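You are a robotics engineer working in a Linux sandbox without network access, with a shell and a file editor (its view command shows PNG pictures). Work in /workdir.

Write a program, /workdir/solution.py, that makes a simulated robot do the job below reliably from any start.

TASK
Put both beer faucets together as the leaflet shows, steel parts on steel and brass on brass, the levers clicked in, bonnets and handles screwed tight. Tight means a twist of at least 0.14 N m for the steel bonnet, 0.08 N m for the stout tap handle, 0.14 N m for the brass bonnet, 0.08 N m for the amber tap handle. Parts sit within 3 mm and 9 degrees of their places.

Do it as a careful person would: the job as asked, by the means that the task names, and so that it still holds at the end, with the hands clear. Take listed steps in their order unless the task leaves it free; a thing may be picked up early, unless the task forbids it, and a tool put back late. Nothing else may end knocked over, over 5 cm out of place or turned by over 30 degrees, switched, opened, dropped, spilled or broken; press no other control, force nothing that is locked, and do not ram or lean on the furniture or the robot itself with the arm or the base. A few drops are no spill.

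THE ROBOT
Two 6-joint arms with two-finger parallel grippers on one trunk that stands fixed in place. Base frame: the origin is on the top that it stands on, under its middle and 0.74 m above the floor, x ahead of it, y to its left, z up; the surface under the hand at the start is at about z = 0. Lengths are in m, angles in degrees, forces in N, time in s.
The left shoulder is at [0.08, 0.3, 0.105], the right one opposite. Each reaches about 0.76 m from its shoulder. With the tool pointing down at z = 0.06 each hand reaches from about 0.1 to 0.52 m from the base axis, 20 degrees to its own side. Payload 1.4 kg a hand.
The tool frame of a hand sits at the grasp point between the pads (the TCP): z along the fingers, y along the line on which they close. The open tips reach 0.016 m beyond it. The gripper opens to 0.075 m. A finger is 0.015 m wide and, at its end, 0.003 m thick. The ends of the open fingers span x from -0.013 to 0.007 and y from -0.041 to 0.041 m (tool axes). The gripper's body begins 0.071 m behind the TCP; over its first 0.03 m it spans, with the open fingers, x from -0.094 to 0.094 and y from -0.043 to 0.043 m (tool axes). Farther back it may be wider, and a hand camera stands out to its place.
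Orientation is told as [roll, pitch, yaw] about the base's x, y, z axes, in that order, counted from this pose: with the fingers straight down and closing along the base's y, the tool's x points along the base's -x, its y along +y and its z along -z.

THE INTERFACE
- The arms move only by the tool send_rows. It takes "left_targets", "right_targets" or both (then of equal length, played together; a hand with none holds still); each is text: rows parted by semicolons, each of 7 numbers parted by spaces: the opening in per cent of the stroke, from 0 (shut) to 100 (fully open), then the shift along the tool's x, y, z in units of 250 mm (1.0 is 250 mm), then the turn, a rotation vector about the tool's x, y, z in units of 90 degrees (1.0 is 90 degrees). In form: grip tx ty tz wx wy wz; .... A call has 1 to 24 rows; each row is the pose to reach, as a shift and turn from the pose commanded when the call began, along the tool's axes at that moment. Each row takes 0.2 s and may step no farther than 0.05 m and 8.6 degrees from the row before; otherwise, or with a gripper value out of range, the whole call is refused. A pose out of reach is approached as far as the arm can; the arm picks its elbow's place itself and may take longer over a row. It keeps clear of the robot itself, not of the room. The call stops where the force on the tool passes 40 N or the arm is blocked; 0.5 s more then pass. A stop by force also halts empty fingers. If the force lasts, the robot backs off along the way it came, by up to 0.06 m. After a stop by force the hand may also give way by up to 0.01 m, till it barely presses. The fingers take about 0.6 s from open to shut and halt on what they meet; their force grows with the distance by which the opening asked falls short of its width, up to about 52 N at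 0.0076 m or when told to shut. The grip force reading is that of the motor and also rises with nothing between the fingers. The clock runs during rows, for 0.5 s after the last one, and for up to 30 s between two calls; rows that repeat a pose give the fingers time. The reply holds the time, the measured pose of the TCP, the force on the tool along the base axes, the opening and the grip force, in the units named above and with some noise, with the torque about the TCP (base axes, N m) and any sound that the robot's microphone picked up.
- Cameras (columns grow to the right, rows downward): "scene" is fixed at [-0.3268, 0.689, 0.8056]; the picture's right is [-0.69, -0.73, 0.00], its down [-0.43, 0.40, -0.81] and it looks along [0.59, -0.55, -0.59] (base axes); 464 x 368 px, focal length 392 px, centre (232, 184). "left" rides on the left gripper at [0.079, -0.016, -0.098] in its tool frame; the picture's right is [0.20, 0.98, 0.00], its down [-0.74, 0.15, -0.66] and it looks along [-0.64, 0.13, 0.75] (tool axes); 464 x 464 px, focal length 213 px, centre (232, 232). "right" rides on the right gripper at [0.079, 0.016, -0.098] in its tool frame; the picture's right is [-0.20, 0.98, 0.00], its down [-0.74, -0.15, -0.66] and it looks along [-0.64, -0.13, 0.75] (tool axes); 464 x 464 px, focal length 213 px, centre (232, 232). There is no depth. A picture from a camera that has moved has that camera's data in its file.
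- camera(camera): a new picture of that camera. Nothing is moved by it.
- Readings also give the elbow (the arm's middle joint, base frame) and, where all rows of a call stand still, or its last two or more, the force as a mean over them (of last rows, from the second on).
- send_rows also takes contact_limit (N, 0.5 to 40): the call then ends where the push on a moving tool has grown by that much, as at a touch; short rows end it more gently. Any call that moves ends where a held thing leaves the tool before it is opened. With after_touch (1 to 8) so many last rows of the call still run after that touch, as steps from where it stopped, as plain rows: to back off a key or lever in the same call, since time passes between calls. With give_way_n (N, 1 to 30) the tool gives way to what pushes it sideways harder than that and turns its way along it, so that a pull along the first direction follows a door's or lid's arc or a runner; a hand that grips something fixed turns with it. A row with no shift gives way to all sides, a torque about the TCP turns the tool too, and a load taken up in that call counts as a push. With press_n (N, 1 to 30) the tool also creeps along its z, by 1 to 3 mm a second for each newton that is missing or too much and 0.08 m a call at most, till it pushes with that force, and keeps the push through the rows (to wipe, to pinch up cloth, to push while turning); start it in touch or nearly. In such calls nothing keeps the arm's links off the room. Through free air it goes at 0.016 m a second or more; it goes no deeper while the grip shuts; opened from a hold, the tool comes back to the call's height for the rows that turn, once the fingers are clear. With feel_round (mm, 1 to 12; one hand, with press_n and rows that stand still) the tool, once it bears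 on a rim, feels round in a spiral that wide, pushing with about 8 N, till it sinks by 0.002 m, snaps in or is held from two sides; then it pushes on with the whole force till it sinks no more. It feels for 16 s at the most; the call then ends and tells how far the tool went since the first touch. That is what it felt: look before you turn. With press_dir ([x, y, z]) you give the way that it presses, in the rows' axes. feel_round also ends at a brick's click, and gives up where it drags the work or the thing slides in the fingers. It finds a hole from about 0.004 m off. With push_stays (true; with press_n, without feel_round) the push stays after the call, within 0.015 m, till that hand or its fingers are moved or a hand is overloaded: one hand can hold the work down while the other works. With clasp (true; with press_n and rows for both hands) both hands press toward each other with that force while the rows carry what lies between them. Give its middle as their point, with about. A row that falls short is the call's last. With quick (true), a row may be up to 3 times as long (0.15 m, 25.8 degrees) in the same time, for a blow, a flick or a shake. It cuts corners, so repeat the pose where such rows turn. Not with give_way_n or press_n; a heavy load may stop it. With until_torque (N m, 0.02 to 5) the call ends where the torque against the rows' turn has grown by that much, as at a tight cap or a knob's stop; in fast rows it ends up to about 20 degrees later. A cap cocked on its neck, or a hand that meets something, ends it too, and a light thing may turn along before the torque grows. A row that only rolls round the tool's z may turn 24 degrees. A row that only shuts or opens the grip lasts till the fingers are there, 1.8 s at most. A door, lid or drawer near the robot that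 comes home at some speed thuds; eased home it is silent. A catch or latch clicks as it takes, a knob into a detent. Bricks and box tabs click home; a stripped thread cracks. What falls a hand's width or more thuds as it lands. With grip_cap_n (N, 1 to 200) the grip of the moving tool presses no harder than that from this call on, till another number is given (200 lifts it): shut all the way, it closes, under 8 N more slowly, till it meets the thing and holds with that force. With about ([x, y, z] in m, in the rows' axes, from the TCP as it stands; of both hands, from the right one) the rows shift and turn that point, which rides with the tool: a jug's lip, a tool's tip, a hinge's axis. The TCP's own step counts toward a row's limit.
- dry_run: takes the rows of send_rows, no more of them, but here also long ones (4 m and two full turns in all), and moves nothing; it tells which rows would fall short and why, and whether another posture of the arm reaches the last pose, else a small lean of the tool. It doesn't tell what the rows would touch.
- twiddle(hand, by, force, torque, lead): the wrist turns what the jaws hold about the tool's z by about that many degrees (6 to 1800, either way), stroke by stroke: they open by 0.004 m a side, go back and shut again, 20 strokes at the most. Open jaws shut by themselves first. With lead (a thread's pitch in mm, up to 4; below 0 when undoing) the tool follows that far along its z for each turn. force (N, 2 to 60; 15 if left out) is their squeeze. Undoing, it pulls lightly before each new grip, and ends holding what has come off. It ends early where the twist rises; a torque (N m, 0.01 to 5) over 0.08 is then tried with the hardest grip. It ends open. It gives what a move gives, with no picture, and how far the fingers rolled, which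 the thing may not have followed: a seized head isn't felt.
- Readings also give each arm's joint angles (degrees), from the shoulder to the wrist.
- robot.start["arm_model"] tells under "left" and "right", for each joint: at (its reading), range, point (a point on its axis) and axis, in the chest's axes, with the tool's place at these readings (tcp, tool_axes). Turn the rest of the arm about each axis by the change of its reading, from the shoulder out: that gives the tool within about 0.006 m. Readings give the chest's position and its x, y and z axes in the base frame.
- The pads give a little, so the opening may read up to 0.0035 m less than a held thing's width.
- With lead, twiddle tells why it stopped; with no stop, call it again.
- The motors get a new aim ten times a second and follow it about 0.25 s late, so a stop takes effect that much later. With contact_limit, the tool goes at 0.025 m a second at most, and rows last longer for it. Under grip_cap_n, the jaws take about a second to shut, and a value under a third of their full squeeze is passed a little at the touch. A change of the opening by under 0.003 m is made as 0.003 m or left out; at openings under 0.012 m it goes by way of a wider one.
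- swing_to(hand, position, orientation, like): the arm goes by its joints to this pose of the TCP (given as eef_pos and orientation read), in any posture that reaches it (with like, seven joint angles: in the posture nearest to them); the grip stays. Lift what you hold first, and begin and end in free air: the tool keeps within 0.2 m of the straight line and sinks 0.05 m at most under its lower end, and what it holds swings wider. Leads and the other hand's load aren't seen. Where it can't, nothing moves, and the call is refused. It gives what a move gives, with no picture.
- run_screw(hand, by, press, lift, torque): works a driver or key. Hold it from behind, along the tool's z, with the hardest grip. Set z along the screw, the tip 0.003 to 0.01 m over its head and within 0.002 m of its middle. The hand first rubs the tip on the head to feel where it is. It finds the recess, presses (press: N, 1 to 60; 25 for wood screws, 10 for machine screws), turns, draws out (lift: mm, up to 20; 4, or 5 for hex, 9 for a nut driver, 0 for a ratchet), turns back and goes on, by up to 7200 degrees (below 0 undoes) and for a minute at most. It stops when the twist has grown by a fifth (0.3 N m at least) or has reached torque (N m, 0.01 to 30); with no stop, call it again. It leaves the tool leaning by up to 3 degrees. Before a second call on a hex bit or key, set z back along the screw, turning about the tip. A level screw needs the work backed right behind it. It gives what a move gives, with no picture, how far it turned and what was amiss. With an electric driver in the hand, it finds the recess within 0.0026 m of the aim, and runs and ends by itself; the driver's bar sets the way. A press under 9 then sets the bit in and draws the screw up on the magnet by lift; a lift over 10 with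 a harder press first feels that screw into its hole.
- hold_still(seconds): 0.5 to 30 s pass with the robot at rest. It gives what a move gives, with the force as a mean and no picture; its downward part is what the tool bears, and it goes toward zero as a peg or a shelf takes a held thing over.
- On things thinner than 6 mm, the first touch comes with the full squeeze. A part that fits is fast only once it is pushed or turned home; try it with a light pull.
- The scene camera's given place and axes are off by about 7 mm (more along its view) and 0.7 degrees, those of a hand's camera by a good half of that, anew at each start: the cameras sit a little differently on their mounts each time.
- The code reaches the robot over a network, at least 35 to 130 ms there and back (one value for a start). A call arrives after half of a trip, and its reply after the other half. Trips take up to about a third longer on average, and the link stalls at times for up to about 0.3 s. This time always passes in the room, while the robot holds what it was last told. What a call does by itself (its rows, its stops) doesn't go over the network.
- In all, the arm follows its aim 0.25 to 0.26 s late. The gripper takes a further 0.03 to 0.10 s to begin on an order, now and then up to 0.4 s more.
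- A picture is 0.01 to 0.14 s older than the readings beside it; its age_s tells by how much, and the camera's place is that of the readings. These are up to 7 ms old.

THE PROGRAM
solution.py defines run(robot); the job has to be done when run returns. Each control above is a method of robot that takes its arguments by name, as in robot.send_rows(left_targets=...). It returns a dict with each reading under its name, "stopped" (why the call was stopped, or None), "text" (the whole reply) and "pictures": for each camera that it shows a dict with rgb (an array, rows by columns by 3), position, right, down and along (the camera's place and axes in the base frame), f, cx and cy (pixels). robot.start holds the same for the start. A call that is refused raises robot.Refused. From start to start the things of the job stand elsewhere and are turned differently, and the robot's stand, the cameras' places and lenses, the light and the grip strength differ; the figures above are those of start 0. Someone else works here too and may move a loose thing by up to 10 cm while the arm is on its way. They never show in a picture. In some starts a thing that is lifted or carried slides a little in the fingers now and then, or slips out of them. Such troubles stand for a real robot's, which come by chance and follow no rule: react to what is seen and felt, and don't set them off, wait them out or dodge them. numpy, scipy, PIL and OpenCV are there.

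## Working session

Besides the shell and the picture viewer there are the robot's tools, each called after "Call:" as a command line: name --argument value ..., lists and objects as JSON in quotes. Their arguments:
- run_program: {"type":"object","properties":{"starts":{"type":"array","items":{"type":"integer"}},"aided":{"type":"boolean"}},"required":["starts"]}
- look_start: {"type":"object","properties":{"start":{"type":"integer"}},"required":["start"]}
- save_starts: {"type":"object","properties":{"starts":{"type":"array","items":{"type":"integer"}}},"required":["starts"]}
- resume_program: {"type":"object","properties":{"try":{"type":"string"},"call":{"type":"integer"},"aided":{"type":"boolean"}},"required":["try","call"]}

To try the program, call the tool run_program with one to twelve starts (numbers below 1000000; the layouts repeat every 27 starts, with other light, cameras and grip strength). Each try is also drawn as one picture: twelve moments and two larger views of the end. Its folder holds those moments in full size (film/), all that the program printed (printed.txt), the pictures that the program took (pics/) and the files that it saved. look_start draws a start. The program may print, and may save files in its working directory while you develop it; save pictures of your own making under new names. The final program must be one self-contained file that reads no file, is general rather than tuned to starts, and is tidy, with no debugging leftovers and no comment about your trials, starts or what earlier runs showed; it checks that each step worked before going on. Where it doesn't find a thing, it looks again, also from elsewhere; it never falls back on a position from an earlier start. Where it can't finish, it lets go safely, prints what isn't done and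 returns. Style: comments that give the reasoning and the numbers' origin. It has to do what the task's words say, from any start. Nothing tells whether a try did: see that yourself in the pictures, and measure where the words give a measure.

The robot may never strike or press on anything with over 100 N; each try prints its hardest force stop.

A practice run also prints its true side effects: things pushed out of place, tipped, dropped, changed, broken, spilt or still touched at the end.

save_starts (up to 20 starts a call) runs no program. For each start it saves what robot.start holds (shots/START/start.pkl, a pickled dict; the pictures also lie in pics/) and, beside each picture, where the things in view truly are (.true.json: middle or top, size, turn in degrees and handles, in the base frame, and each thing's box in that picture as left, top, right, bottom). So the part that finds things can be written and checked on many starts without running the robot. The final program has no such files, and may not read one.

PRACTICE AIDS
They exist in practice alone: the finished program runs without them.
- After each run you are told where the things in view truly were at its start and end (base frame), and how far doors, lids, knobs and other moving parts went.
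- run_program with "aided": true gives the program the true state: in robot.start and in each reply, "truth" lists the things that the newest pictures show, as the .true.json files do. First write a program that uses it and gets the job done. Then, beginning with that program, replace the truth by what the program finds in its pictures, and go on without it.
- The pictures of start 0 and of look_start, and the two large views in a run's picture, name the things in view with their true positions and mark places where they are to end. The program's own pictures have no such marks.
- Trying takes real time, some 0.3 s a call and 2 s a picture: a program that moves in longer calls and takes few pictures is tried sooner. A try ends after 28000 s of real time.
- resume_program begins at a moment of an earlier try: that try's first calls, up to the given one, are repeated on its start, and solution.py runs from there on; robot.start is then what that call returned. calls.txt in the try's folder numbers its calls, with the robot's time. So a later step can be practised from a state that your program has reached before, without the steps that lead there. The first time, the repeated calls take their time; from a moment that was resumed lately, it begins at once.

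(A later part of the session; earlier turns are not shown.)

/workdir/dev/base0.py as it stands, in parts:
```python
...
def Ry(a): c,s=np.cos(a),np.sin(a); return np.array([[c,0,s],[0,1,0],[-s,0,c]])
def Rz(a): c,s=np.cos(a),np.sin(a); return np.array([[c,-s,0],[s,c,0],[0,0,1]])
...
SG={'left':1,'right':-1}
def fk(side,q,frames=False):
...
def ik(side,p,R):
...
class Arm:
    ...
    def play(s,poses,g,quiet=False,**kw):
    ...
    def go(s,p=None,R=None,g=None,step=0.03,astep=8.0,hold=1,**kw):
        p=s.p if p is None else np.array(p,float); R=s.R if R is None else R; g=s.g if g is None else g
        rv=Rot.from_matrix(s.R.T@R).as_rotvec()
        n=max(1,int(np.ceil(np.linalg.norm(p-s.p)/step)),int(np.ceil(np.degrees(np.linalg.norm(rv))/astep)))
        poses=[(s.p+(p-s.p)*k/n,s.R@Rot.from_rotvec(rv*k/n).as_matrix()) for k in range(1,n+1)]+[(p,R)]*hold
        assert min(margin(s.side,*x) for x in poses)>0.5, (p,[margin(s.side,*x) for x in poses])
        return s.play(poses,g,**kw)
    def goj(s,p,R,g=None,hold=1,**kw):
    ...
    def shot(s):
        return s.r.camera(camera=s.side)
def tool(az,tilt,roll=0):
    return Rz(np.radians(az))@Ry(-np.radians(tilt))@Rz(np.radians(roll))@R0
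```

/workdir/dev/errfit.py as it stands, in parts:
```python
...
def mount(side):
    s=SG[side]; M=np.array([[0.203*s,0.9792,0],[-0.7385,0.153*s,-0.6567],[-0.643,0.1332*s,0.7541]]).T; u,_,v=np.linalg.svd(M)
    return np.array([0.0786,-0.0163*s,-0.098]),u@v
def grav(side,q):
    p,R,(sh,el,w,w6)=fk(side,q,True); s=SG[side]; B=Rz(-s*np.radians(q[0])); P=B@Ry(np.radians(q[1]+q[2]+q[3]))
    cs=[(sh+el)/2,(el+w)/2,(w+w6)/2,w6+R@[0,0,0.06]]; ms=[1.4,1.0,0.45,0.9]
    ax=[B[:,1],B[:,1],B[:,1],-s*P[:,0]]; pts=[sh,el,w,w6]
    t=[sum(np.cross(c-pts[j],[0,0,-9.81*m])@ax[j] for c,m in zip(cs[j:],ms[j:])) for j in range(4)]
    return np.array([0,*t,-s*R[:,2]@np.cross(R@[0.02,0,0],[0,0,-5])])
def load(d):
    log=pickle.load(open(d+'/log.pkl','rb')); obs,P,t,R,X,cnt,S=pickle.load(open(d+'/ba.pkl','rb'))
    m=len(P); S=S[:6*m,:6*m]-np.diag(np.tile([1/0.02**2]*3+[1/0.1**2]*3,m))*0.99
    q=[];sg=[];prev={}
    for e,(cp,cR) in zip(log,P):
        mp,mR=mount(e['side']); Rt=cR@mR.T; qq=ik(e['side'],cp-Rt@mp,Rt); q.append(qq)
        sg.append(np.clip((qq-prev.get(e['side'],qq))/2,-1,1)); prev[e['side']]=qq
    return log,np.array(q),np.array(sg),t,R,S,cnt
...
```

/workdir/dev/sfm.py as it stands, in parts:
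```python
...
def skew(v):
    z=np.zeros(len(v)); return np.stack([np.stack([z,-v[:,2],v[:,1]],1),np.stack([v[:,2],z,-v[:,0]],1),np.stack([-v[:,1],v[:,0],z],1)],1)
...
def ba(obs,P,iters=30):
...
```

```bash
cd /workdir; cat > dev/kba.py <<'E'
import sys; sys.path.insert(0,'/workdir/dev')
from errfit import *
def axes(side,q):
    p,R,(sh,el,w,w6)=fk(side,q,True); s=SG[side]; B=Rz(-s*np.radians(q[0])); P=B@Ry(np.radians(q[1]+q[2]+q[3]))
    return p,R,np.array([[0,0,-s],B[:,1],B[:,1],B[:,1],-s*P[:,0],-s*R[:,2]]),np.array([[.06,.3*s,0],sh,el,w,w6,w6])
def kba(d,feat,fsd,noise=0.05,iters=25,extra=0.02):
    log,q,sg,t,R,S,cnt=load(d); obs,P,_,_,X,_,_=pickle.load(open(d+'/ba.pkl','rb')); sides=[e['side'] for e in log]; m=len(log)
    Fe=np.array([feat(s,x,g,e) for s,x,g,e in zip(sides,q,sg,log)]); nf=Fe.shape[2]; na=6+nf
    pi=obs[:,0].astype(int); ci=obs[:,1].astype(int); uv=obs[:,2:]+.5
    x=np.einsum('nji,nj->ni',R[ci],X[pi]-t[ci]); e=np.linalg.norm(F*x[:,:2]/x[:,2:]+C-uv,axis=1); k=(e<1.2)&(x[:,2]>0.04); k&=np.bincount(pi[k],minlength=len(X))[pi]>=3
    pi,ci,uv=pi[k],ci[k],uv[k]; n=len(X)
    N=2*na+6*m; th=np.zeros(N); sd=np.r_[np.tile(np.r_[[4]*3,[1]*3,fsd],2),np.tile([noise]*6,m)]
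    for it in range(iters):
        D=np.zeros((m,6,N))
        for i in range(m):
            a=na*int(sides[i]=='right'); y=th[a:a+na]; o=2*na+6*i
            p,Rt,ax,pt=axes(sides[i],q[i]+Fe[i]@y[6:]+th[o:o+6]); mp,mR=mount(sides[i])
            t[i]=p+Rt@(mp+y[:3]*1e-3); R[i]=Rt@Rot.from_rotvec(np.radians(y[3:6])).as_matrix()@mR
            J=np.r_[np.cross(ax,t[i]-pt).T,ax.T]*np.pi/180
            D[i,:3,a:a+3]=Rt*1e-3; D[i,3:,a+3:a+6]=Rt*np.pi/180; D[i,:,a+6:a+na]=J@Fe[i]; D[i,:,o:o+6]=J
        D=sp.csr_matrix(D.reshape(6*m,N)); sig=max(0.5,30*0.7**it)
        x=np.einsum('nji,nj->ni',R[ci],X[pi]-t[ci]); z=np.maximum(x[:,2],0.02); u=x[:,:2]/z[:,None]
        r=F*u+C-uv; e=np.linalg.norm(r,axis=1); w=(x[:,2]>0.03)/(1+(e/sig)**2)/0.25**2
        Jx=np.zeros((len(z),2,3)); Jx[:,0,0]=Jx[:,1,1]=F/z; Jx[:,:,2]=-F*u/z[:,None]
        JX=Jx@R[ci].transpose(0,2,1); Jc=np.concatenate([-JX,JX@skew(X[pi]-t[ci])],2)
        sw=np.sqrt(w)[:,None,None]; rows=np.arange(2*len(z)).reshape(-1,2,1)
        mk=lambda J,cols,N: sp.csr_matrix(((J*sw).ravel(),(np.broadcast_to(rows,J.shape).ravel(),np.broadcast_to(cols,J.shape).ravel())),shape=(2*len(z),N))
        A=mk(Jc,(ci*6)[:,None,None]+np.arange(6),6*m); B=mk(JX,(pi*3)[:,None,None]+np.arange(3),3*n); rr=(r*sw[:,:,0]).ravel()
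        V=np.zeros((n,3,3)); np.add.at(V,pi,(JX*sw).transpose(0,2,1)@(JX*sw)); V+=np.eye(3)*(1/0.3**2)
        Vi=sp.bsr_matrix((np.linalg.inv(V),np.arange(n),np.arange(n+1))).tocsr(); W=A.T@B
        S=D.T@(D.T@(A.T@A-W@Vi@W.T).toarray()).T+np.diag(1/sd**2); g=D.T@(-A.T@rr+W@(Vi@(B.T@rr)))-th/sd**2
        dth=np.linalg.solve(S,g); X+=(Vi@(-B.T@rr-W.T@(D@dth))).reshape(-1,3); th+=dth
    cov=np.sqrt(np.diag(np.linalg.inv(S))); res=th[2*na:].reshape(m,6); ok=cnt>30
    print(d,'median err %.3f'%np.median(e),'res rms',res[ok].std(0),'post sd',np.median(cov[2*na:].reshape(m,6)[ok],0))
    for a in (0,1):
        for k in range(0,na,6): print('  ',th[a*na:(a+1)*na][k:k+6],'+-',cov[a*na:(a+1)*na][k:k+6])
    return dict(t=t,R=R,X=X,res=res,q=q,sg=sg,ok=ok,th=th,log=log,na=na,used=np.unique(pi))
def feat(s,q,sg,e): return np.c_[np.eye(6),np.diag(grav(s,q)),np.diag(sg)]
if __name__=='__main__':
    np.set_printoptions(precision=3)
    for d in sys.argv[1:]:
        o=kba(d,feat,[3]*6+[1]*6+[.2]*6); pickle.dump(o,open(d+'/kba.pkl','wb'))
E
time OMP_NUM_THREADS=1 python3 dev/kba.py runs/005_start1 runs/005_start2 runs/005_start6
```

```text
runs/005_start1 median err 0.207 res rms [0.043 0.033 0.03  0.044 0.043 0.028] post sd [0.025 0.029 0.033 0.03  0.022 0.03 ]
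   [ 3.717 -2.381 -1.534 -0.122 -0.655  0.536] +- [0.31  1.852 0.208 0.024 0.029 0.839]
   [-0.543  0.633 -1.22   1.094 -0.25  -2.556] +- [0.064 0.054 0.29  0.064 0.03  0.839]
   [ 0.     0.032  0.13   0.48   0.944 -0.065] +- [1.    0.007 0.057 0.063 0.103 0.896]
   [-0.131 -0.012 -0.013 -0.019 -0.061 -0.016] +- [0.008 0.01  0.011 0.01  0.009 0.01 ]
   [ 2.886  2.259 -0.498 -0.01  -0.014  0.024] +- [0.304 1.842 0.153 0.024 0.028 0.84 ]
   [-0.283  0.059 -0.258 -0.164 -1.875  2.473] +- [0.043 0.051 0.264 0.057 0.036 0.84 ]
   [0.    0.042 0.117 0.537 1.03  0.053] +- [1.    0.007 0.054 0.063 0.08  0.802]
   [-0.12  -0.03  -0.027 -0.018 -0.038 -0.035] +- [0.008 0.01  0.011 0.009 0.009 0.009]
runs/005_start2 median err 0.201 res rms [0.041 0.028 0.03  0.039 0.032 0.034] post sd [0.026 0.031 0.035 0.032 0.026 0.033]
   [ 3.012  1.624 -2.238  0.2    0.033 -0.367] +- [0.263 1.846 0.235 0.029 0.034 0.841]
   [ 0.131  0.103  0.47  -0.211  0.875  0.865] +- [0.771 0.061 0.306 0.073 0.032 0.841]
   [ 0.     0.049  0.07   0.643  0.882 -0.224] +- [1.    0.007 0.059 0.066 0.122 0.909]
   [-0.158 -0.012  0.005  0.01  -0.042 -0.038] +- [0.009 0.01  0.011 0.01  0.01  0.01 ]
   [ 0.209 -1.436  3.07   0.037  0.01   0.326] +- [0.3   1.815 0.265 0.034 0.044 0.845]
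   [ 0.003  0.812 -0.057  0.376 -2.092  1.175] +- [1.18  0.087 0.383 0.091 0.043 0.845]
   [0.    0.046 0.119 0.605 1.194 0.564] +- [1.    0.009 0.077 0.091 0.114 0.876]
   [-0.145 -0.047 -0.035 -0.029 -0.039 -0.014] +- [0.009 0.013 0.012 0.011 0.01  0.011]
runs/005_start6 median err 0.202 res rms [0.035 0.03  0.029 0.046 0.032 0.027] post sd [0.025 0.03  0.033 0.032 0.024 0.032]
   [ 2.267  0.218 -1.738 -0.111  0.128 -0.038] +- [0.272 1.836 0.204 0.024 0.03  0.841]
   [ 1.248 -0.369 -0.018 -2.313  0.342 -0.284] +- [0.095 0.056 0.28  0.063 0.031 0.842]
   [ 0.     0.035  0.107  0.388  0.977 -0.02 ] +- [1.    0.007 0.055 0.063 0.102 0.896]
   [-0.138 -0.013 -0.021 -0.021 -0.038 -0.017] +- [0.008 0.009 0.011 0.01  0.009 0.009]
   [ 6.164  4.161 -9.186  0.192 -0.315 -0.159] +- [0.336 1.879 0.178 0.026 0.032 0.835]
   [-2.466 -0.38   0.16   2.005 -2.156  2.588] +- [0.049 0.058 0.269 0.066 0.037 0.835]
   [ 0.     0.035  0.054  0.692  0.973 -0.36 ] +- [1.    0.007 0.056 0.068 0.084 0.854]
   [-0.148 -0.01  -0.003 -0.015 -0.048 -0.023] +- [0.009 0.011 0.011 0.01  0.009 0.009]
real	0m4.349s
user	0m3.767s
sys	0m0.475s
```

```bash
cd /workdir; cat > dev/ortho.py <<'E'
import pickle,cv2,numpy as np,sys
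F,C=212.9,231.5
def gmask(log,side):
    g=np.array([cv2.cvtColor(e['pic']['rgb'],cv2.COLOR_RGB2GRAY) for e in log if e['side']==side]).astype(float)
    m=(np.percentile(g,85,axis=0)<95).astype(np.uint8); m[:170]=0
    return cv2.dilate(m,np.ones((7,7)))
def ortho(o,org,ex,ey,nx,ny,sel=None):
    log=o['log']; M={s:gmask(log,s) for s in('left','right')}
    u,v=np.meshgrid(np.arange(nx),np.arange(ny)); X=np.array(org)+u[...,None]*np.array(ex)+v[...,None]*np.array(ey); out=[]
    for i,e in enumerate(log):
        if sel is not None and not sel(o['t'][i],o['R'][i]): continue
        x=(X-o['t'][i])@o['R'][i]; z=np.maximum(x[...,2],1e-3); mx=(F*x[...,0]/z+C).astype('f4'); my=(F*x[...,1]/z+C).astype('f4')
        im=cv2.remap(e['pic']['rgb'],mx,my,cv2.INTER_CUBIC).astype('f2'); bad=cv2.remap(M[e['side']],mx,my,cv2.INTER_NEAREST,borderValue=1)>0
        im[bad]=np.nan; out.append(im)
    return np.nan_to_num(np.nanmedian(np.array(out),axis=0)).astype('u1')[...,::-1].copy()
E
python3 -W ignore - <<'E'
import sys; sys.path.insert(0,'/workdir/dev')
from ortho import *
o=pickle.load(open('/workdir/runs/005_start1/kba.pkl','rb'))
X=o['X'][o['used']]
k=(abs(X[:,1])<0.1)&(X[:,0]>0.28)&(X[:,0]<0.4)&(X[:,2]>0.08)&(X[:,2]<0.14); print(np.percentile(X[k,2],[10,30,50,70,90]))
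ims=[]
for z in [0.003,0.11,0.115,0.12]:
    ims.append(ortho(o,[0.42,0.125,z],[0,-0.0005,0],[-0.0005,0,0],560,520,lambda t,R:t[2]>0.2))
cv2.imwrite('/workdir/tmp/m.png',np.vstack([np.hstack(ims[:2]),np.hstack(ims[2:])]))
E
```

```text
[0.09935579 0.11800391 0.11978662 0.12034814 0.12252969]
```

View /workdir/tmp/m.png

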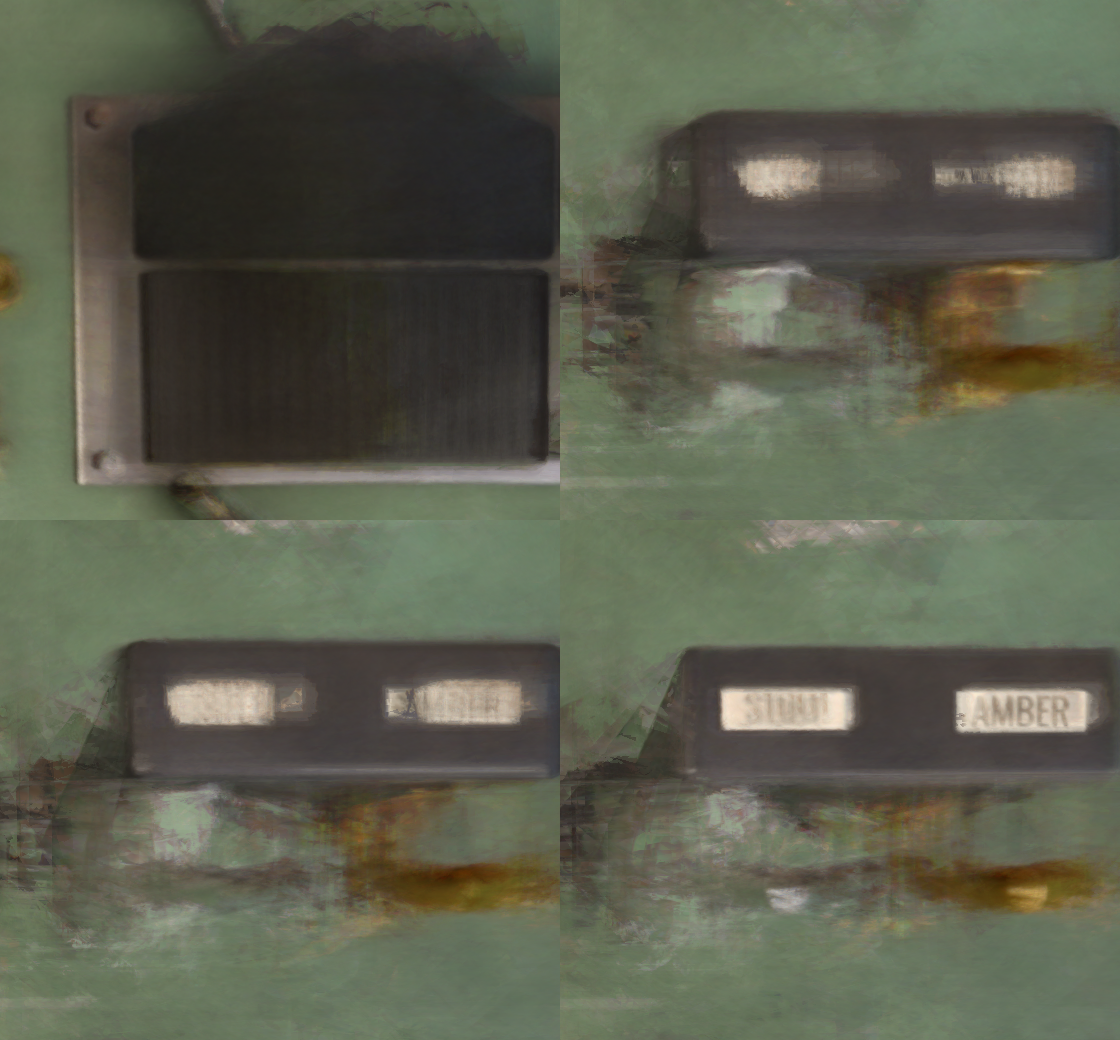

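```bash
cd /workdir; python3 -W ignore - <<'E'
import sys; sys.path.insert(0,'/workdir/dev')
from ortho import *
o=pickle.load(open('/workdir/runs/005_start1/kba.pkl','rb'))
ims=[]
for z in [0.121,0.124,0.127,0.130,0.133]:
    ims.append(np.vstack([ortho(o,[0.267,y+0.025,z],[0,-0.0002,0],[-0.0002,0,0],250,250,lambda t,R:t[2]>0.2 and np.hypot(t[0]-.24,t[1]-y)<1.2*(t[2]-z)) for y in (0.011,-0.109)]))
a=np.hstack(ims)
b=ortho(o,[0.40,0.10,0.0035],[0,-0.0005,0],[-0.0005,0,0],600,480,lambda t,R:t[2]>0.2)
c=ortho(o,[0.40,0.10,0.1215],[0,-0.0005,0],[-0.0005,0,0],650,480,lambda t,R:t[2]>0.2)
cv2.imwrite('/workdir/tmp/m.png',np.vstack([a,np.hstack([b,c])]))
E
```

```text
(no output)
```

View /workdir/tmp/m.png

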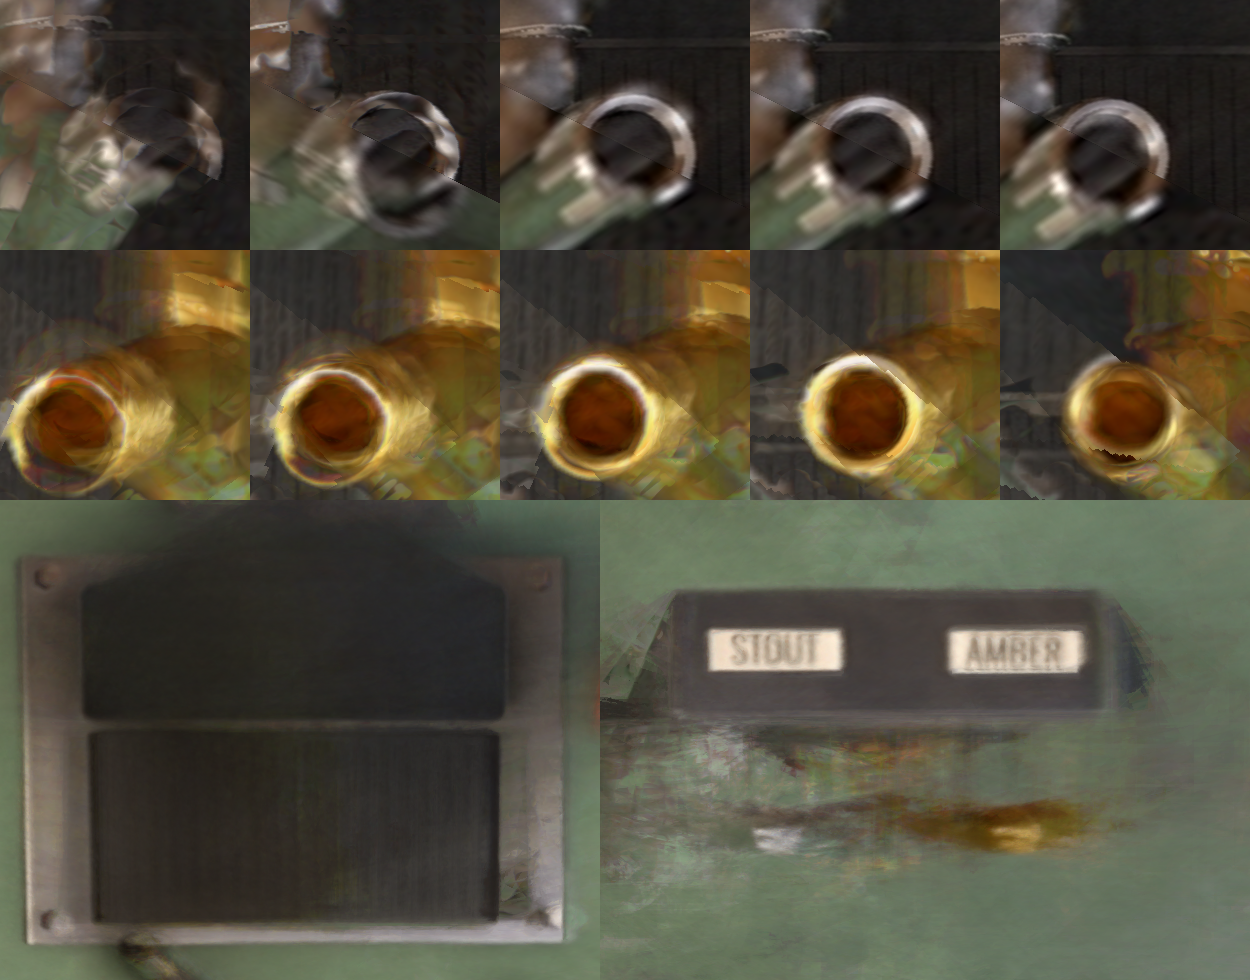

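```bash
cd /workdir; cat dev/base0.py - > solution.py <<'E'
def run(robot):
    a=Arm(robot,'left'); log=[]
    a.goj([0.30,0.25,0.16],tool(-20,25),quiet=True)
    a.goj([0.24,0.10,0.17],tool(-50,25),quiet=True)
    def rec(tag):
        r=a.last; log.append((tag,r['time'],ik('left',a.p,a.R),np.delete(r['left_joint angles'],2),a.p.copy(),np.array(r['left_eef_pos']),r['left_wrist_force'],r['left_torque']))
    rec('start')
    for k in range(5):
        a.last=robot.hold_still(seconds=1); rec('hold')
    q0=ik('left',a.p,a.R)
    for j in range(6):
        for d in list(range(1,9))+list(range(7,-9,-1))+list(range(-7,1)):
            q=q0.copy(); q[j]+=0.2*d
            a.play([fk('left',q)],100,quiet=True); rec(j)
    p0=a.p.copy()
    for j in range(3):
        for d in list(range(1,9))+list(range(7,-9,-1))+list(range(-7,1)):
            a.play([(p0+np.eye(3)[j]*0.001*d,a.R)],100,quiet=True); rec(10+j)
    pickle.dump(log,open('log.pkl','wb'))
E
cat > dev/plot.py <<'E'
import cv2,numpy as np
COL=[(0,0,220),(0,150,0),(220,0,0),(0,160,220),(200,0,200),(160,160,0),(0,0,0)]
def plot(ys,title='',w=400,h=240,xs=None,dots=True):
    im=np.full((h,w,3),255,np.uint8); ys=[np.asarray(y,float) for y in ys]
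    xs=[np.arange(len(y)) for y in ys] if xs is None else [np.asarray(x,float) for x in xs]
    lo,hi=min(np.nanmin(y) for y in ys),max(np.nanmax(y) for y in ys); hi+=1e-9; a,b=min(x.min() for x in xs),max(x.max() for x in xs)+1e-9
    if lo<0<hi: yy=int(h-15-(0-lo)/(hi-lo)*(h-35)); cv2.line(im,(0,yy),(w,yy),(200,200,200))
    for k,(x,y) in enumerate(zip(xs,ys)):
        p=np.c_[35+(x-a)/(b-a)*(w-45),h-15-(y-lo)/(hi-lo)*(h-35)]; p=p[np.isfinite(p).all(1)].astype(np.int32)
        if dots!='only': cv2.polylines(im,[p],False,COL[k%7],1,cv2.LINE_AA)
        if dots:
            for q in p: cv2.circle(im,tuple(map(int,q)),2,COL[k%7],-1)
    for t,p in[(title,(60,12)),('%.3g'%hi,(0,25)),('%.3g'%lo,(0,h-15)),('%.3g'%a,(35,h-2)),('%.3g'%b,(w-45,h-2))]: cv2.putText(im,t,p,0,0.4,(0,0,0))
    return im
def grid(ims,cols,path='/workdir/tmp/m.png'):
    h=max(i.shape[0] for i in ims); w=max(i.shape[1] for i in ims)
    W=np.zeros((h*((len(ims)+cols-1)//cols),w*cols,3),np.uint8)
    for k,i in enumerate(ims): W[h*(k//cols):h*(k//cols)+i.shape[0],w*(k%cols):w*(k%cols)+i.shape[1]]=i
    cv2.imwrite(path,W)
E
```

```text
(no output)
```

Call:
run_program --starts '[2]'

```text
start 2: the program ran to its end; ended at 256 s after 295 calls; force stops 0; side effects: none; picture: runs/006_start2/film.png
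truly, at the start (base frame, m): bearing cup middle [0.423, 0.172, 0.006], turned 57.0 degrees; steel bonnet middle [0.469, -0.34, 0.009], turned 119.0 degrees; stout tap handle middle [0.199, 0.406, 0.011], turned 114.0 degrees; brass lever middle [0.175, 0.225, 0.007], turned -80.0 degrees; brass bonnet middle [0.299, 0.401, 0.009], turned -169.0 degrees; amber tap handle middle [0.279, -0.257, 0.011], turned -28.0 degrees; drying board middle [0.36, 0.305, 0.014], turned -90.0 degrees; drying board middle [0.36, -0.205, 0.014], turned -90.0 degrees; faucet parts card middle [0.603, -0.26, 0.142], turned -82.0 degrees; leaflet middle [0.595, 0.436, 0.133], turned -78.0 degrees
truly, at the end (base frame, m): bearing cup middle [0.423, 0.172, 0.006], turned 57.0 degrees; steel bonnet middle [0.469, -0.34, 0.009], turned 119.0 degrees; stout tap handle middle [0.199, 0.406, 0.011], turned 114.0 degrees; brass lever middle [0.175, 0.225, 0.007], turned -80.0 degrees; brass bonnet middle [0.299, 0.401, 0.009], turned -169.0 degrees; amber tap handle middle [0.279, -0.257, 0.011], turned -28.0 degrees; drying board middle [0.36, -0.205, 0.014], turned -90.0 degrees; faucet parts card middle [0.603, -0.26, 0.142], turned -82.0 degrees; drying board middle [0.36, 0.305, 0.014], turned -90.0 degrees
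```

```bash
cd /workdir; python3 - <<'E'
import sys; sys.path.insert(0,'/workdir/dev')
from plot import *; import pickle,glob
np.set_printoptions(precision=2,suppress=True)
log=pickle.load(open(sorted(glob.glob('runs/*/log.pkl'))[-1],'rb'))
for e in log[:6]: print(e[1],e[3]-e[2],(e[5]-e[4])*1e3,e[6],e[7])
ims=[]
for j in range(6):
    L=[e for e in log if e[0]==j]; ims.append(plot([[e[2][j]-log[0][2][j] for e in L],[e[3][j]-log[0][2][j] for e in L]],f'joint {j}'))
for j in range(3):
    L=[e for e in log if e[0]==10+j]; ims.append(plot([[1e3*(e[5][k]-log[0][4][k]) for e in L] for k in range(3)]+[[1e3*(e[4][j]-log[0][4][j]) for e in L]],f'axis {j}'))
grid(ims,3)
E
```

```text
3.6 [-0.36 -0.49  0.47 -0.09 -0.25 -0.37] [-0.2  2.1 -0.2] [-1.1, 2.8, -2.4] [-0.08, -0.01, -0.03]
5.3 [-0.36 -0.49  0.47 -0.09 -0.35 -0.37] [-0.2  2.  -0.2] [-1.0, 2.3, -2.3] [-0.02, 0.02, -0.06]
6.9 [-0.36 -0.49  0.37 -0.09 -0.35 -0.37] [-0.2  1.9 -0.1] [-0.4, 2.1, -1.5] [-0.01, -0.01, -0.05]
8.5 [-0.36 -0.49  0.37 -0.09 -0.25 -0.37] [-0.2  1.9  0. ] [-0.6, 1.6, -1.9] [-0.07, -0.02, -0.08]
10.2 [-0.36 -0.49  0.37 -0.09 -0.25 -0.37] [-0.2  1.8  0.1] [0.5, 1.6, -0.9] [-0.03, 0.0, -0.05]
11.8 [-0.26 -0.49  0.37 -0.09 -0.25 -0.37] [-0.2  1.8  0.1] [-0.8, 1.9, -2.4] [-0.02, -0.01, -0.08]
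```

View /workdir/tmp/m.png

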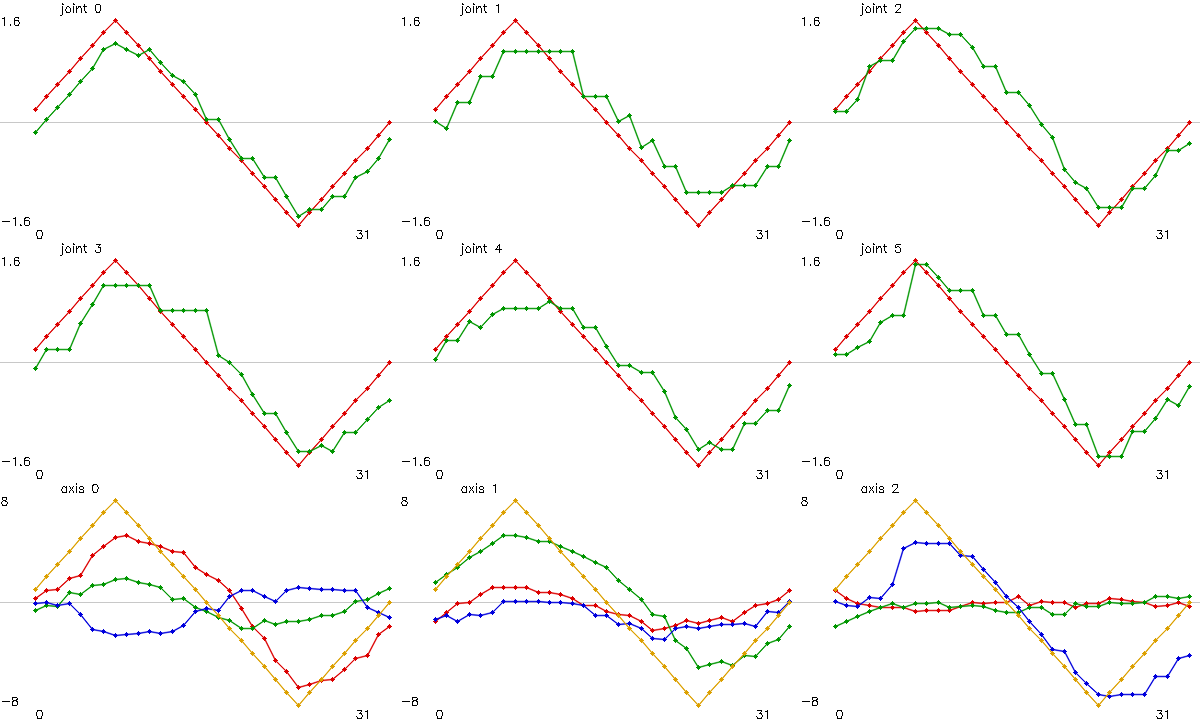

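```bash
cd /workdir; cat dev/base0.py - > solution.py <<'E'
def run(robot):
    a=Arm(robot,'left'); log=[]; rng=np.random.default_rng(1)
    a.goj([0.30,0.25,0.16],tool(-20,25),quiet=True)
    a.goj([0.24,0.10,0.17],tool(-50,25),quiet=True)
    def rec(tag):
        r=a.last; log.append((tag,r['time'],ik('left',a.p,a.R),np.delete(r['left_joint angles'],2),a.p.copy(),np.array(r['left_eef_pos']),r['left_wrist_force'],r['left_torque']))
    q0=ik('left',a.p,a.R)
    sg=np.array([1,1,-1,1,-1,1.])
    pats={'d1':[1.2,-1.0,0.85,-0.7,0.6,-0.5,0.4,-0.3,0.2,0],
      'd2':[1.2,-1.1,1.0,-0.9,0.82,-0.75,0.68,-0.62,0.56,-0.5,0.45,-0.4,0.35,-0.3,0.25,-0.2,0.1,0],
      'd3':[1,1,-.8,-.8,.65,.65,-.55,-.55,.45,.45,-.35,-.35,.25,.25,-.15,0],
      'a1':[1.5,1.5,1.5,0,0],'a2':[2,2,2,1,0,0],'a3':[2,2,2,1.6,1.2,.8,.4,0,0],'a4':[3,3,3,1.5,0,0],'a5':[3,3,3,2,1,.5,.2,0,0]}
    for name,pat in pats.items():
        for k in range(14):
            q=q0+rng.uniform(-.7,.7,6)
            a.play([fk('left',q+sg*v) for v in pat],100,quiet=True); rec(name)
    pickle.dump(log,open('log.pkl','wb'))
E
cat > dev/an1.py <<'E'
import pickle,glob,numpy as np
np.set_printoptions(precision=2,suppress=True,linewidth=170)
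log=pickle.load(open(sorted(glob.glob('runs/*/log.pkl'))[-1],'rb'))
for name in dict.fromkeys(e[0] for e in log):
    L=[e for e in log if e[0]==name]; dq=np.array([e[3]-e[2] for e in L]); dp=np.array([e[5]-e[4] for e in L])*1e3
    print(name,'dq',dq.mean(0),dq.std(0),'dp',dp.mean(0),dp.std(0),'dt',np.diff([e[1] for e in L]).mean().round(1))
E
```

```text
(no output)
```

Call:
run_program --starts '[2]' --aided true

```text
start 2: the program ran to its end; ended at 297 s after 114 calls; force stops 0; side effects: none; picture: runs/007_start2/film.png
truly, at the start (base frame, m): bearing cup middle [0.423, 0.172, 0.006], turned 57.0 degrees; steel bonnet middle [0.469, -0.34, 0.009], turned 119.0 degrees; stout tap handle middle [0.199, 0.406, 0.011], turned 114.0 degrees; brass lever middle [0.175, 0.225, 0.007], turned -80.0 degrees; brass bonnet middle [0.299, 0.401, 0.009], turned -169.0 degrees; amber tap handle middle [0.279, -0.257, 0.011], turned -28.0 degrees; drying board middle [0.36, 0.305, 0.014], turned -90.0 degrees; drying board middle [0.36, -0.205, 0.014], turned -90.0 degrees; faucet parts card middle [0.603, -0.26, 0.142], turned -82.0 degrees; leaflet middle [0.595, 0.436, 0.133], turned -78.0 degrees
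truly, at the end (base frame, m): bearing cup middle [0.423, 0.172, 0.006], turned 57.0 degrees; steel bonnet middle [0.469, -0.34, 0.009], turned 119.0 degrees; stout tap handle middle [0.199, 0.406, 0.011], turned 114.0 degrees; brass lever middle [0.175, 0.225, 0.007], turned -80.0 degrees; brass bonnet middle [0.299, 0.401, 0.009], turned -169.0 degrees; amber tap handle middle [0.279, -0.257, 0.011], turned -28.0 degrees; drying board middle [0.36, -0.205, 0.014], turned -90.0 degrees; faucet parts card middle [0.603, -0.26, 0.142], turned -82.0 degrees; drying board middle [0.36, 0.305, 0.014], turned -90.0 degrees
```

```bash
cd /workdir; python3 dev/an1.py
```

```text
d1 dq [-0.04  0.01  0.06  0.04 -0.04  0.02] [0.11 0.09 0.13 0.11 0.12 0.14] dp [-0.25  0.18 -0.51] [0.44 0.46 0.6 ] dt 2.7
d2 dq [-0.03 -0.01  0.1  -0.   -0.07  0.04] [0.1  0.08 0.13 0.14 0.11 0.1 ] dp [-0.18  0.1  -0.52] [0.53 0.54 0.43] dt 4.2
d3 dq [-0.07  0.02  0.07  0.04 -0.09 -0.02] [0.09 0.09 0.11 0.11 0.09 0.13] dp [-0.12  0.22 -0.5 ] [0.51 0.36 0.35] dt 3.8
a1 dq [ 0.15  0.45 -0.45  0.35 -0.29  0.22] [0.17 0.16 0.21 0.24 0.16 0.17] dp [-0.83 -1.6   0.1 ] [0.52 0.76 0.47] dt 1.6
a2 dq [ 0.15  0.32 -0.38  0.31 -0.29  0.18] [0.16 0.18 0.22 0.14 0.15 0.16] dp [-1.02 -1.43  0.28] [0.65 0.68 0.63] dt 1.9
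a3 dq [ 0.06  0.39 -0.36  0.36 -0.35  0.12] [0.09 0.15 0.19 0.17 0.1  0.17] dp [-0.8  -1.13 -0.17] [0.37 0.35 0.5 ] dt 2.4
a4 dq [ 0.11  0.35 -0.29  0.19 -0.35  0.21] [0.14 0.18 0.21 0.2  0.11 0.17] dp [-0.74 -1.64 -0.09] [0.74 0.59 0.57] dt 1.8
a5 dq [-0.04  0.43 -0.33  0.23 -0.38 -0.05] [0.06 0.17 0.2  0.19 0.14 0.11] dp [-0.14 -1.13 -0.4 ] [0.41 0.37 0.42] dt 2.4
```

```bash
cd /workdir; cat dev/base0.py - > solution.py <<'E'
def run(robot):
    log=[]
    L,Rr=arms=[Arm(robot,'left'),Arm(robot,'right')]
    def rec(a,tag,rep):
        c=a.shot(); log.append(dict(side=a.side,tag=tag,cmd=(a.p,a.R),rep={k:v for k,v in rep.items() if k!='pictures'},pic=c['pictures'][a.side]))
    for a in arms:
        s=SG[a.side]
        for p,R in [([0.39,0.30*s,0.12],tool(0,0)),([0.33,0.36*s,0.10],tool(20*s,-8)),([0.36,0.30*s,0.17],tool(0,30))]:
            a.goj(p,R,quiet=True)
            for g in (100,66,33,0,100):
                rep=a.go(g=g,hold=5,quiet=True); rec(a,'own',rep)
    L.goj([0.30,0.25,0.22],tool(-30,40),quiet=True); Rr.goj([0.30,-0.25,0.22],tool(30,40),quiet=True)
    L.goj([0.27,0.03,0.22],tool(-75,45),quiet=True)
    for p,R in [([0.30,-0.075,0.22],tool(0,30)),([0.30,-0.075,0.22],tool(30,40)),([0.30,-0.075,0.22],tool(-20,40)),([0.29,-0.06,0.22],tool(70,45)),([0.29,-0.06,0.23],tool(40,60,60))]:
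        for g in (100,25):
            rep=Rr.goj(p,R,g=g,hold=5,quiet=True); rec(L,'other',rep); rec(Rr,'other',rep)
    pickle.dump(log,open('log.pkl','wb'))
E
python3 - <<'E'
import sys; sys.path.insert(0,'/workdir/dev')
from base0 import *
for p,R in [([0.30,-0.075,0.22],tool(0,30)),([0.30,-0.075,0.22],tool(30,40)),([0.30,-0.075,0.22],tool(-20,40)),([0.29,-0.06,0.22],tool(70,45)),([0.29,-0.06,0.23],tool(40,60,60)),([0.30,-0.25,0.22],tool(30,40)),([0.33,-0.36,0.10],tool(-20,-8))]: print(ik('right',np.array(p),R).round())
print(ik('left',np.array([0.27,0.03,0.22]),tool(-75,45)))
E
```

```text
[ 49.   3.  80.  76. 112.  45.]
[ 47. -11.  99.  53. 101.  13.]
[ 56.   6.  79.  83. 129.  71.]
[ 38. -12. 102.  50.  68. -24.]
[ 61. -28. 124.  25. 108. -49.]
[  4. -27. 109.  61.  74. -20.]
[-14.  18.  91.  79.  89.   6.]
[ 44.83156081 -10.63871029 100.60030317  49.19329562  69.18497322
 -22.34387294]
```

Call:
run_program --starts '[1,2,6]' --aided true

```text
start 1: the program ran to its end; ended at 112 s after 99 calls; force stops 0; side effects: none; picture: runs/008_start1/film.png
truly, at the start (base frame, m): lever seat middle [0.424, 0.169, 0.005], turned 100.0 degrees; steel collar middle [0.44, 0.054, 0.007], turned 103.0 degrees; lever seat middle [0.482, -0.186, 0.005], turned 127.0 degrees; bearing cup middle [0.5, -0.296, 0.006], turned 45.0 degrees; steel bonnet middle [0.133, -0.151, 0.009], turned 83.0 degrees; stout tap handle middle [0.147, 0.002, 0.013], turned 138.0 degrees; brass lever middle [0.217, 0.132, 0.007], turned 0.0 degrees; brass bonnet middle [0.28, 0.133, 0.009], turned 102.0 degrees; amber tap handle middle [0.332, -0.225, 0.011], turned -107.0 degrees; drying board middle [0.36, -0.305, 0.014], turned -90.0 degrees; drying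 board middle [0.36, 0.205, 0.014], turned -90.0 degrees; leaflet middle [0.597, 0.315, 0.133], turned -78.0 degrees; faucet parts card middle [0.614, -0.28, 0.142], turned -89.0 degrees
truly, at the end (base frame, m): bearing cup middle [0.209, 0.212, 0.006], turned 80.0 degrees; steel collar middle [0.44, 0.054, 0.007], turned 103.0 degrees; steel lever middle [0.423, 0.018, 0.007], turned -154.0 degrees; steel bonnet middle [0.133, -0.151, 0.009], turned 83.0 degrees; stout tap handle middle [0.147, 0.002, 0.013], turned 138.0 degrees; brass lever middle [0.217, 0.132, 0.007], turned 0.0 degrees; brass bonnet middle [0.28, 0.133, 0.009], turned 102.0 degrees; amber tap handle middle [0.332, -0.225, 0.011], turned -107.0 degrees; drying board middle [0.36, 0.205, 0.014], turned -90.0 degrees; drying board middle [0.36, -0.305, 0.014], turned -90.0 degrees; faucet parts card middle [0.614, -0.28, 0.142], turned -89.0 degrees; leaflet middle [0.597, 0.315, 0.133], turned -78.0 degrees

start 2: the program ran to its end; ended at 111 s after 99 calls; force stops 0; side effects: none; picture: runs/008_start2/film.png
truly, at the start (base frame, m): bearing cup middle [0.423, 0.172, 0.006], turned 57.0 degrees; steel bonnet middle [0.469, -0.34, 0.009], turned 119.0 degrees; stout tap handle middle [0.199, 0.406, 0.011], turned 114.0 degrees; brass lever middle [0.175, 0.225, 0.007], turned -80.0 degrees; brass bonnet middle [0.299, 0.401, 0.009], turned -169.0 degrees; amber tap handle middle [0.279, -0.257, 0.011], turned -28.0 degrees; drying board middle [0.36, 0.305, 0.014], turned -90.0 degrees; drying board middle [0.36, -0.205, 0.014], turned -90.0 degrees; faucet parts card middle [0.603, -0.26, 0.142], turned -82.0 degrees; leaflet middle [0.595, 0.436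, 0.133], turned -78.0 degrees
truly, at the end (base frame, m): lever seat middle [0.453, -0.008, 0.005], turned -156.0 degrees; lever seat middle [0.218, -0.209, 0.005], turned -129.0 degrees; steel lever middle [0.235, -0.092, 0.008], turned -119.0 degrees; steel bonnet middle [0.469, -0.34, 0.009], turned 119.0 degrees; stout tap handle middle [0.199, 0.406, 0.011], turned 114.0 degrees; brass lever middle [0.175, 0.225, 0.007], turned -80.0 degrees; brass bonnet middle [0.299, 0.401, 0.009], turned -169.0 degrees; amber tap handle middle [0.279, -0.257, 0.011], turned -28.0 degrees; drying board middle [0.36, -0.205, 0.014], turned -90.0 degrees; drying board middle [0.36, 0.305, 0.014], turned -90.0 degrees; faucet parts card middle [0.603, -0.26, 0.142], turned -82.0 degrees

start 6: the program ran to its end; ended at 110 s after 99 calls; force stops 0; side effects: none; picture: runs/008_start6/film.png
truly, at the start (base frame, m): lever seat middle [0.458, -0.087, 0.005], turned 75.0 degrees; bearing cup middle [0.254, 0.275, 0.006], turned -152.0 degrees; steel collar middle [0.131, 0.065, 0.007], turned 46.0 degrees; lever seat middle [0.282, -0.368, 0.005], turned -5.0 degrees; brass collar middle [0.161, -0.055, 0.007], turned 51.0 degrees; steel lever middle [0.264, -0.297, 0.007], turned -87.0 degrees; steel bonnet middle [0.102, -0.132, 0.009], turned -155.0 degrees; stout tap handle middle [0.175, 0.166, 0.011], turned -110.0 degrees; brass lever middle [0.333, 0.333, 0.007], turned -145.0 degrees; amber tap handle middle [0.341, -0.22, 0.012], turned -60.0 degrees; drying board middle [0.36, -0.305, 0.014], turned -90.0 degrees; faucet parts card middle [0.522, -0.361, 0.142], turned -106.0 degrees; drying board middle [0.36, 0.205, 0.014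], turned -90.0 degrees; leaflet middle [0.568, 0.226, 0.133], turned -83.0 degrees
truly, at the end (base frame, m): bearing cup middle [0.254, 0.275, 0.006], turned -152.0 degrees; brass collar middle [0.161, -0.055, 0.007], turned 51.0 degrees; steel bonnet middle [0.102, -0.132, 0.009], turned -155.0 degrees; stout tap handle middle [0.175, 0.166, 0.011], turned -110.0 degrees; brass lever middle [0.333, 0.333, 0.007], turned -145.0 degrees; brass bonnet middle [0.161, 0.228, 0.009], turned -128.0 degrees; drying board middle [0.36, 0.205, 0.014], turned -90.0 degrees; drying board middle [0.36, -0.305, 0.014], turned -90.0 degrees; leaflet middle [0.568, 0.226, 0.133], turned -83.0 degrees; faucet parts card middle [0.522, -0.361, 0.142], turned -106.0 degrees
```

```bash
cd /workdir; python3 - <<'E'
import sys; sys.path.insert(0,'/workdir/dev')
from plot import *; import pickle,glob
log=pickle.load(open('runs/008_start1/log.pkl','rb'))
grid([e['pic']['rgb'][::-1,::-1,::-1][:330] for e in log if e['tag']=='other' and e['side']=='left'][:10]+[e['pic']['rgb'][::-1,::-1,::-1][:330] for e in log if e['tag']=='other' and e['side']=='right'][1:4:2],4)
E
```

```text
(no output)
```

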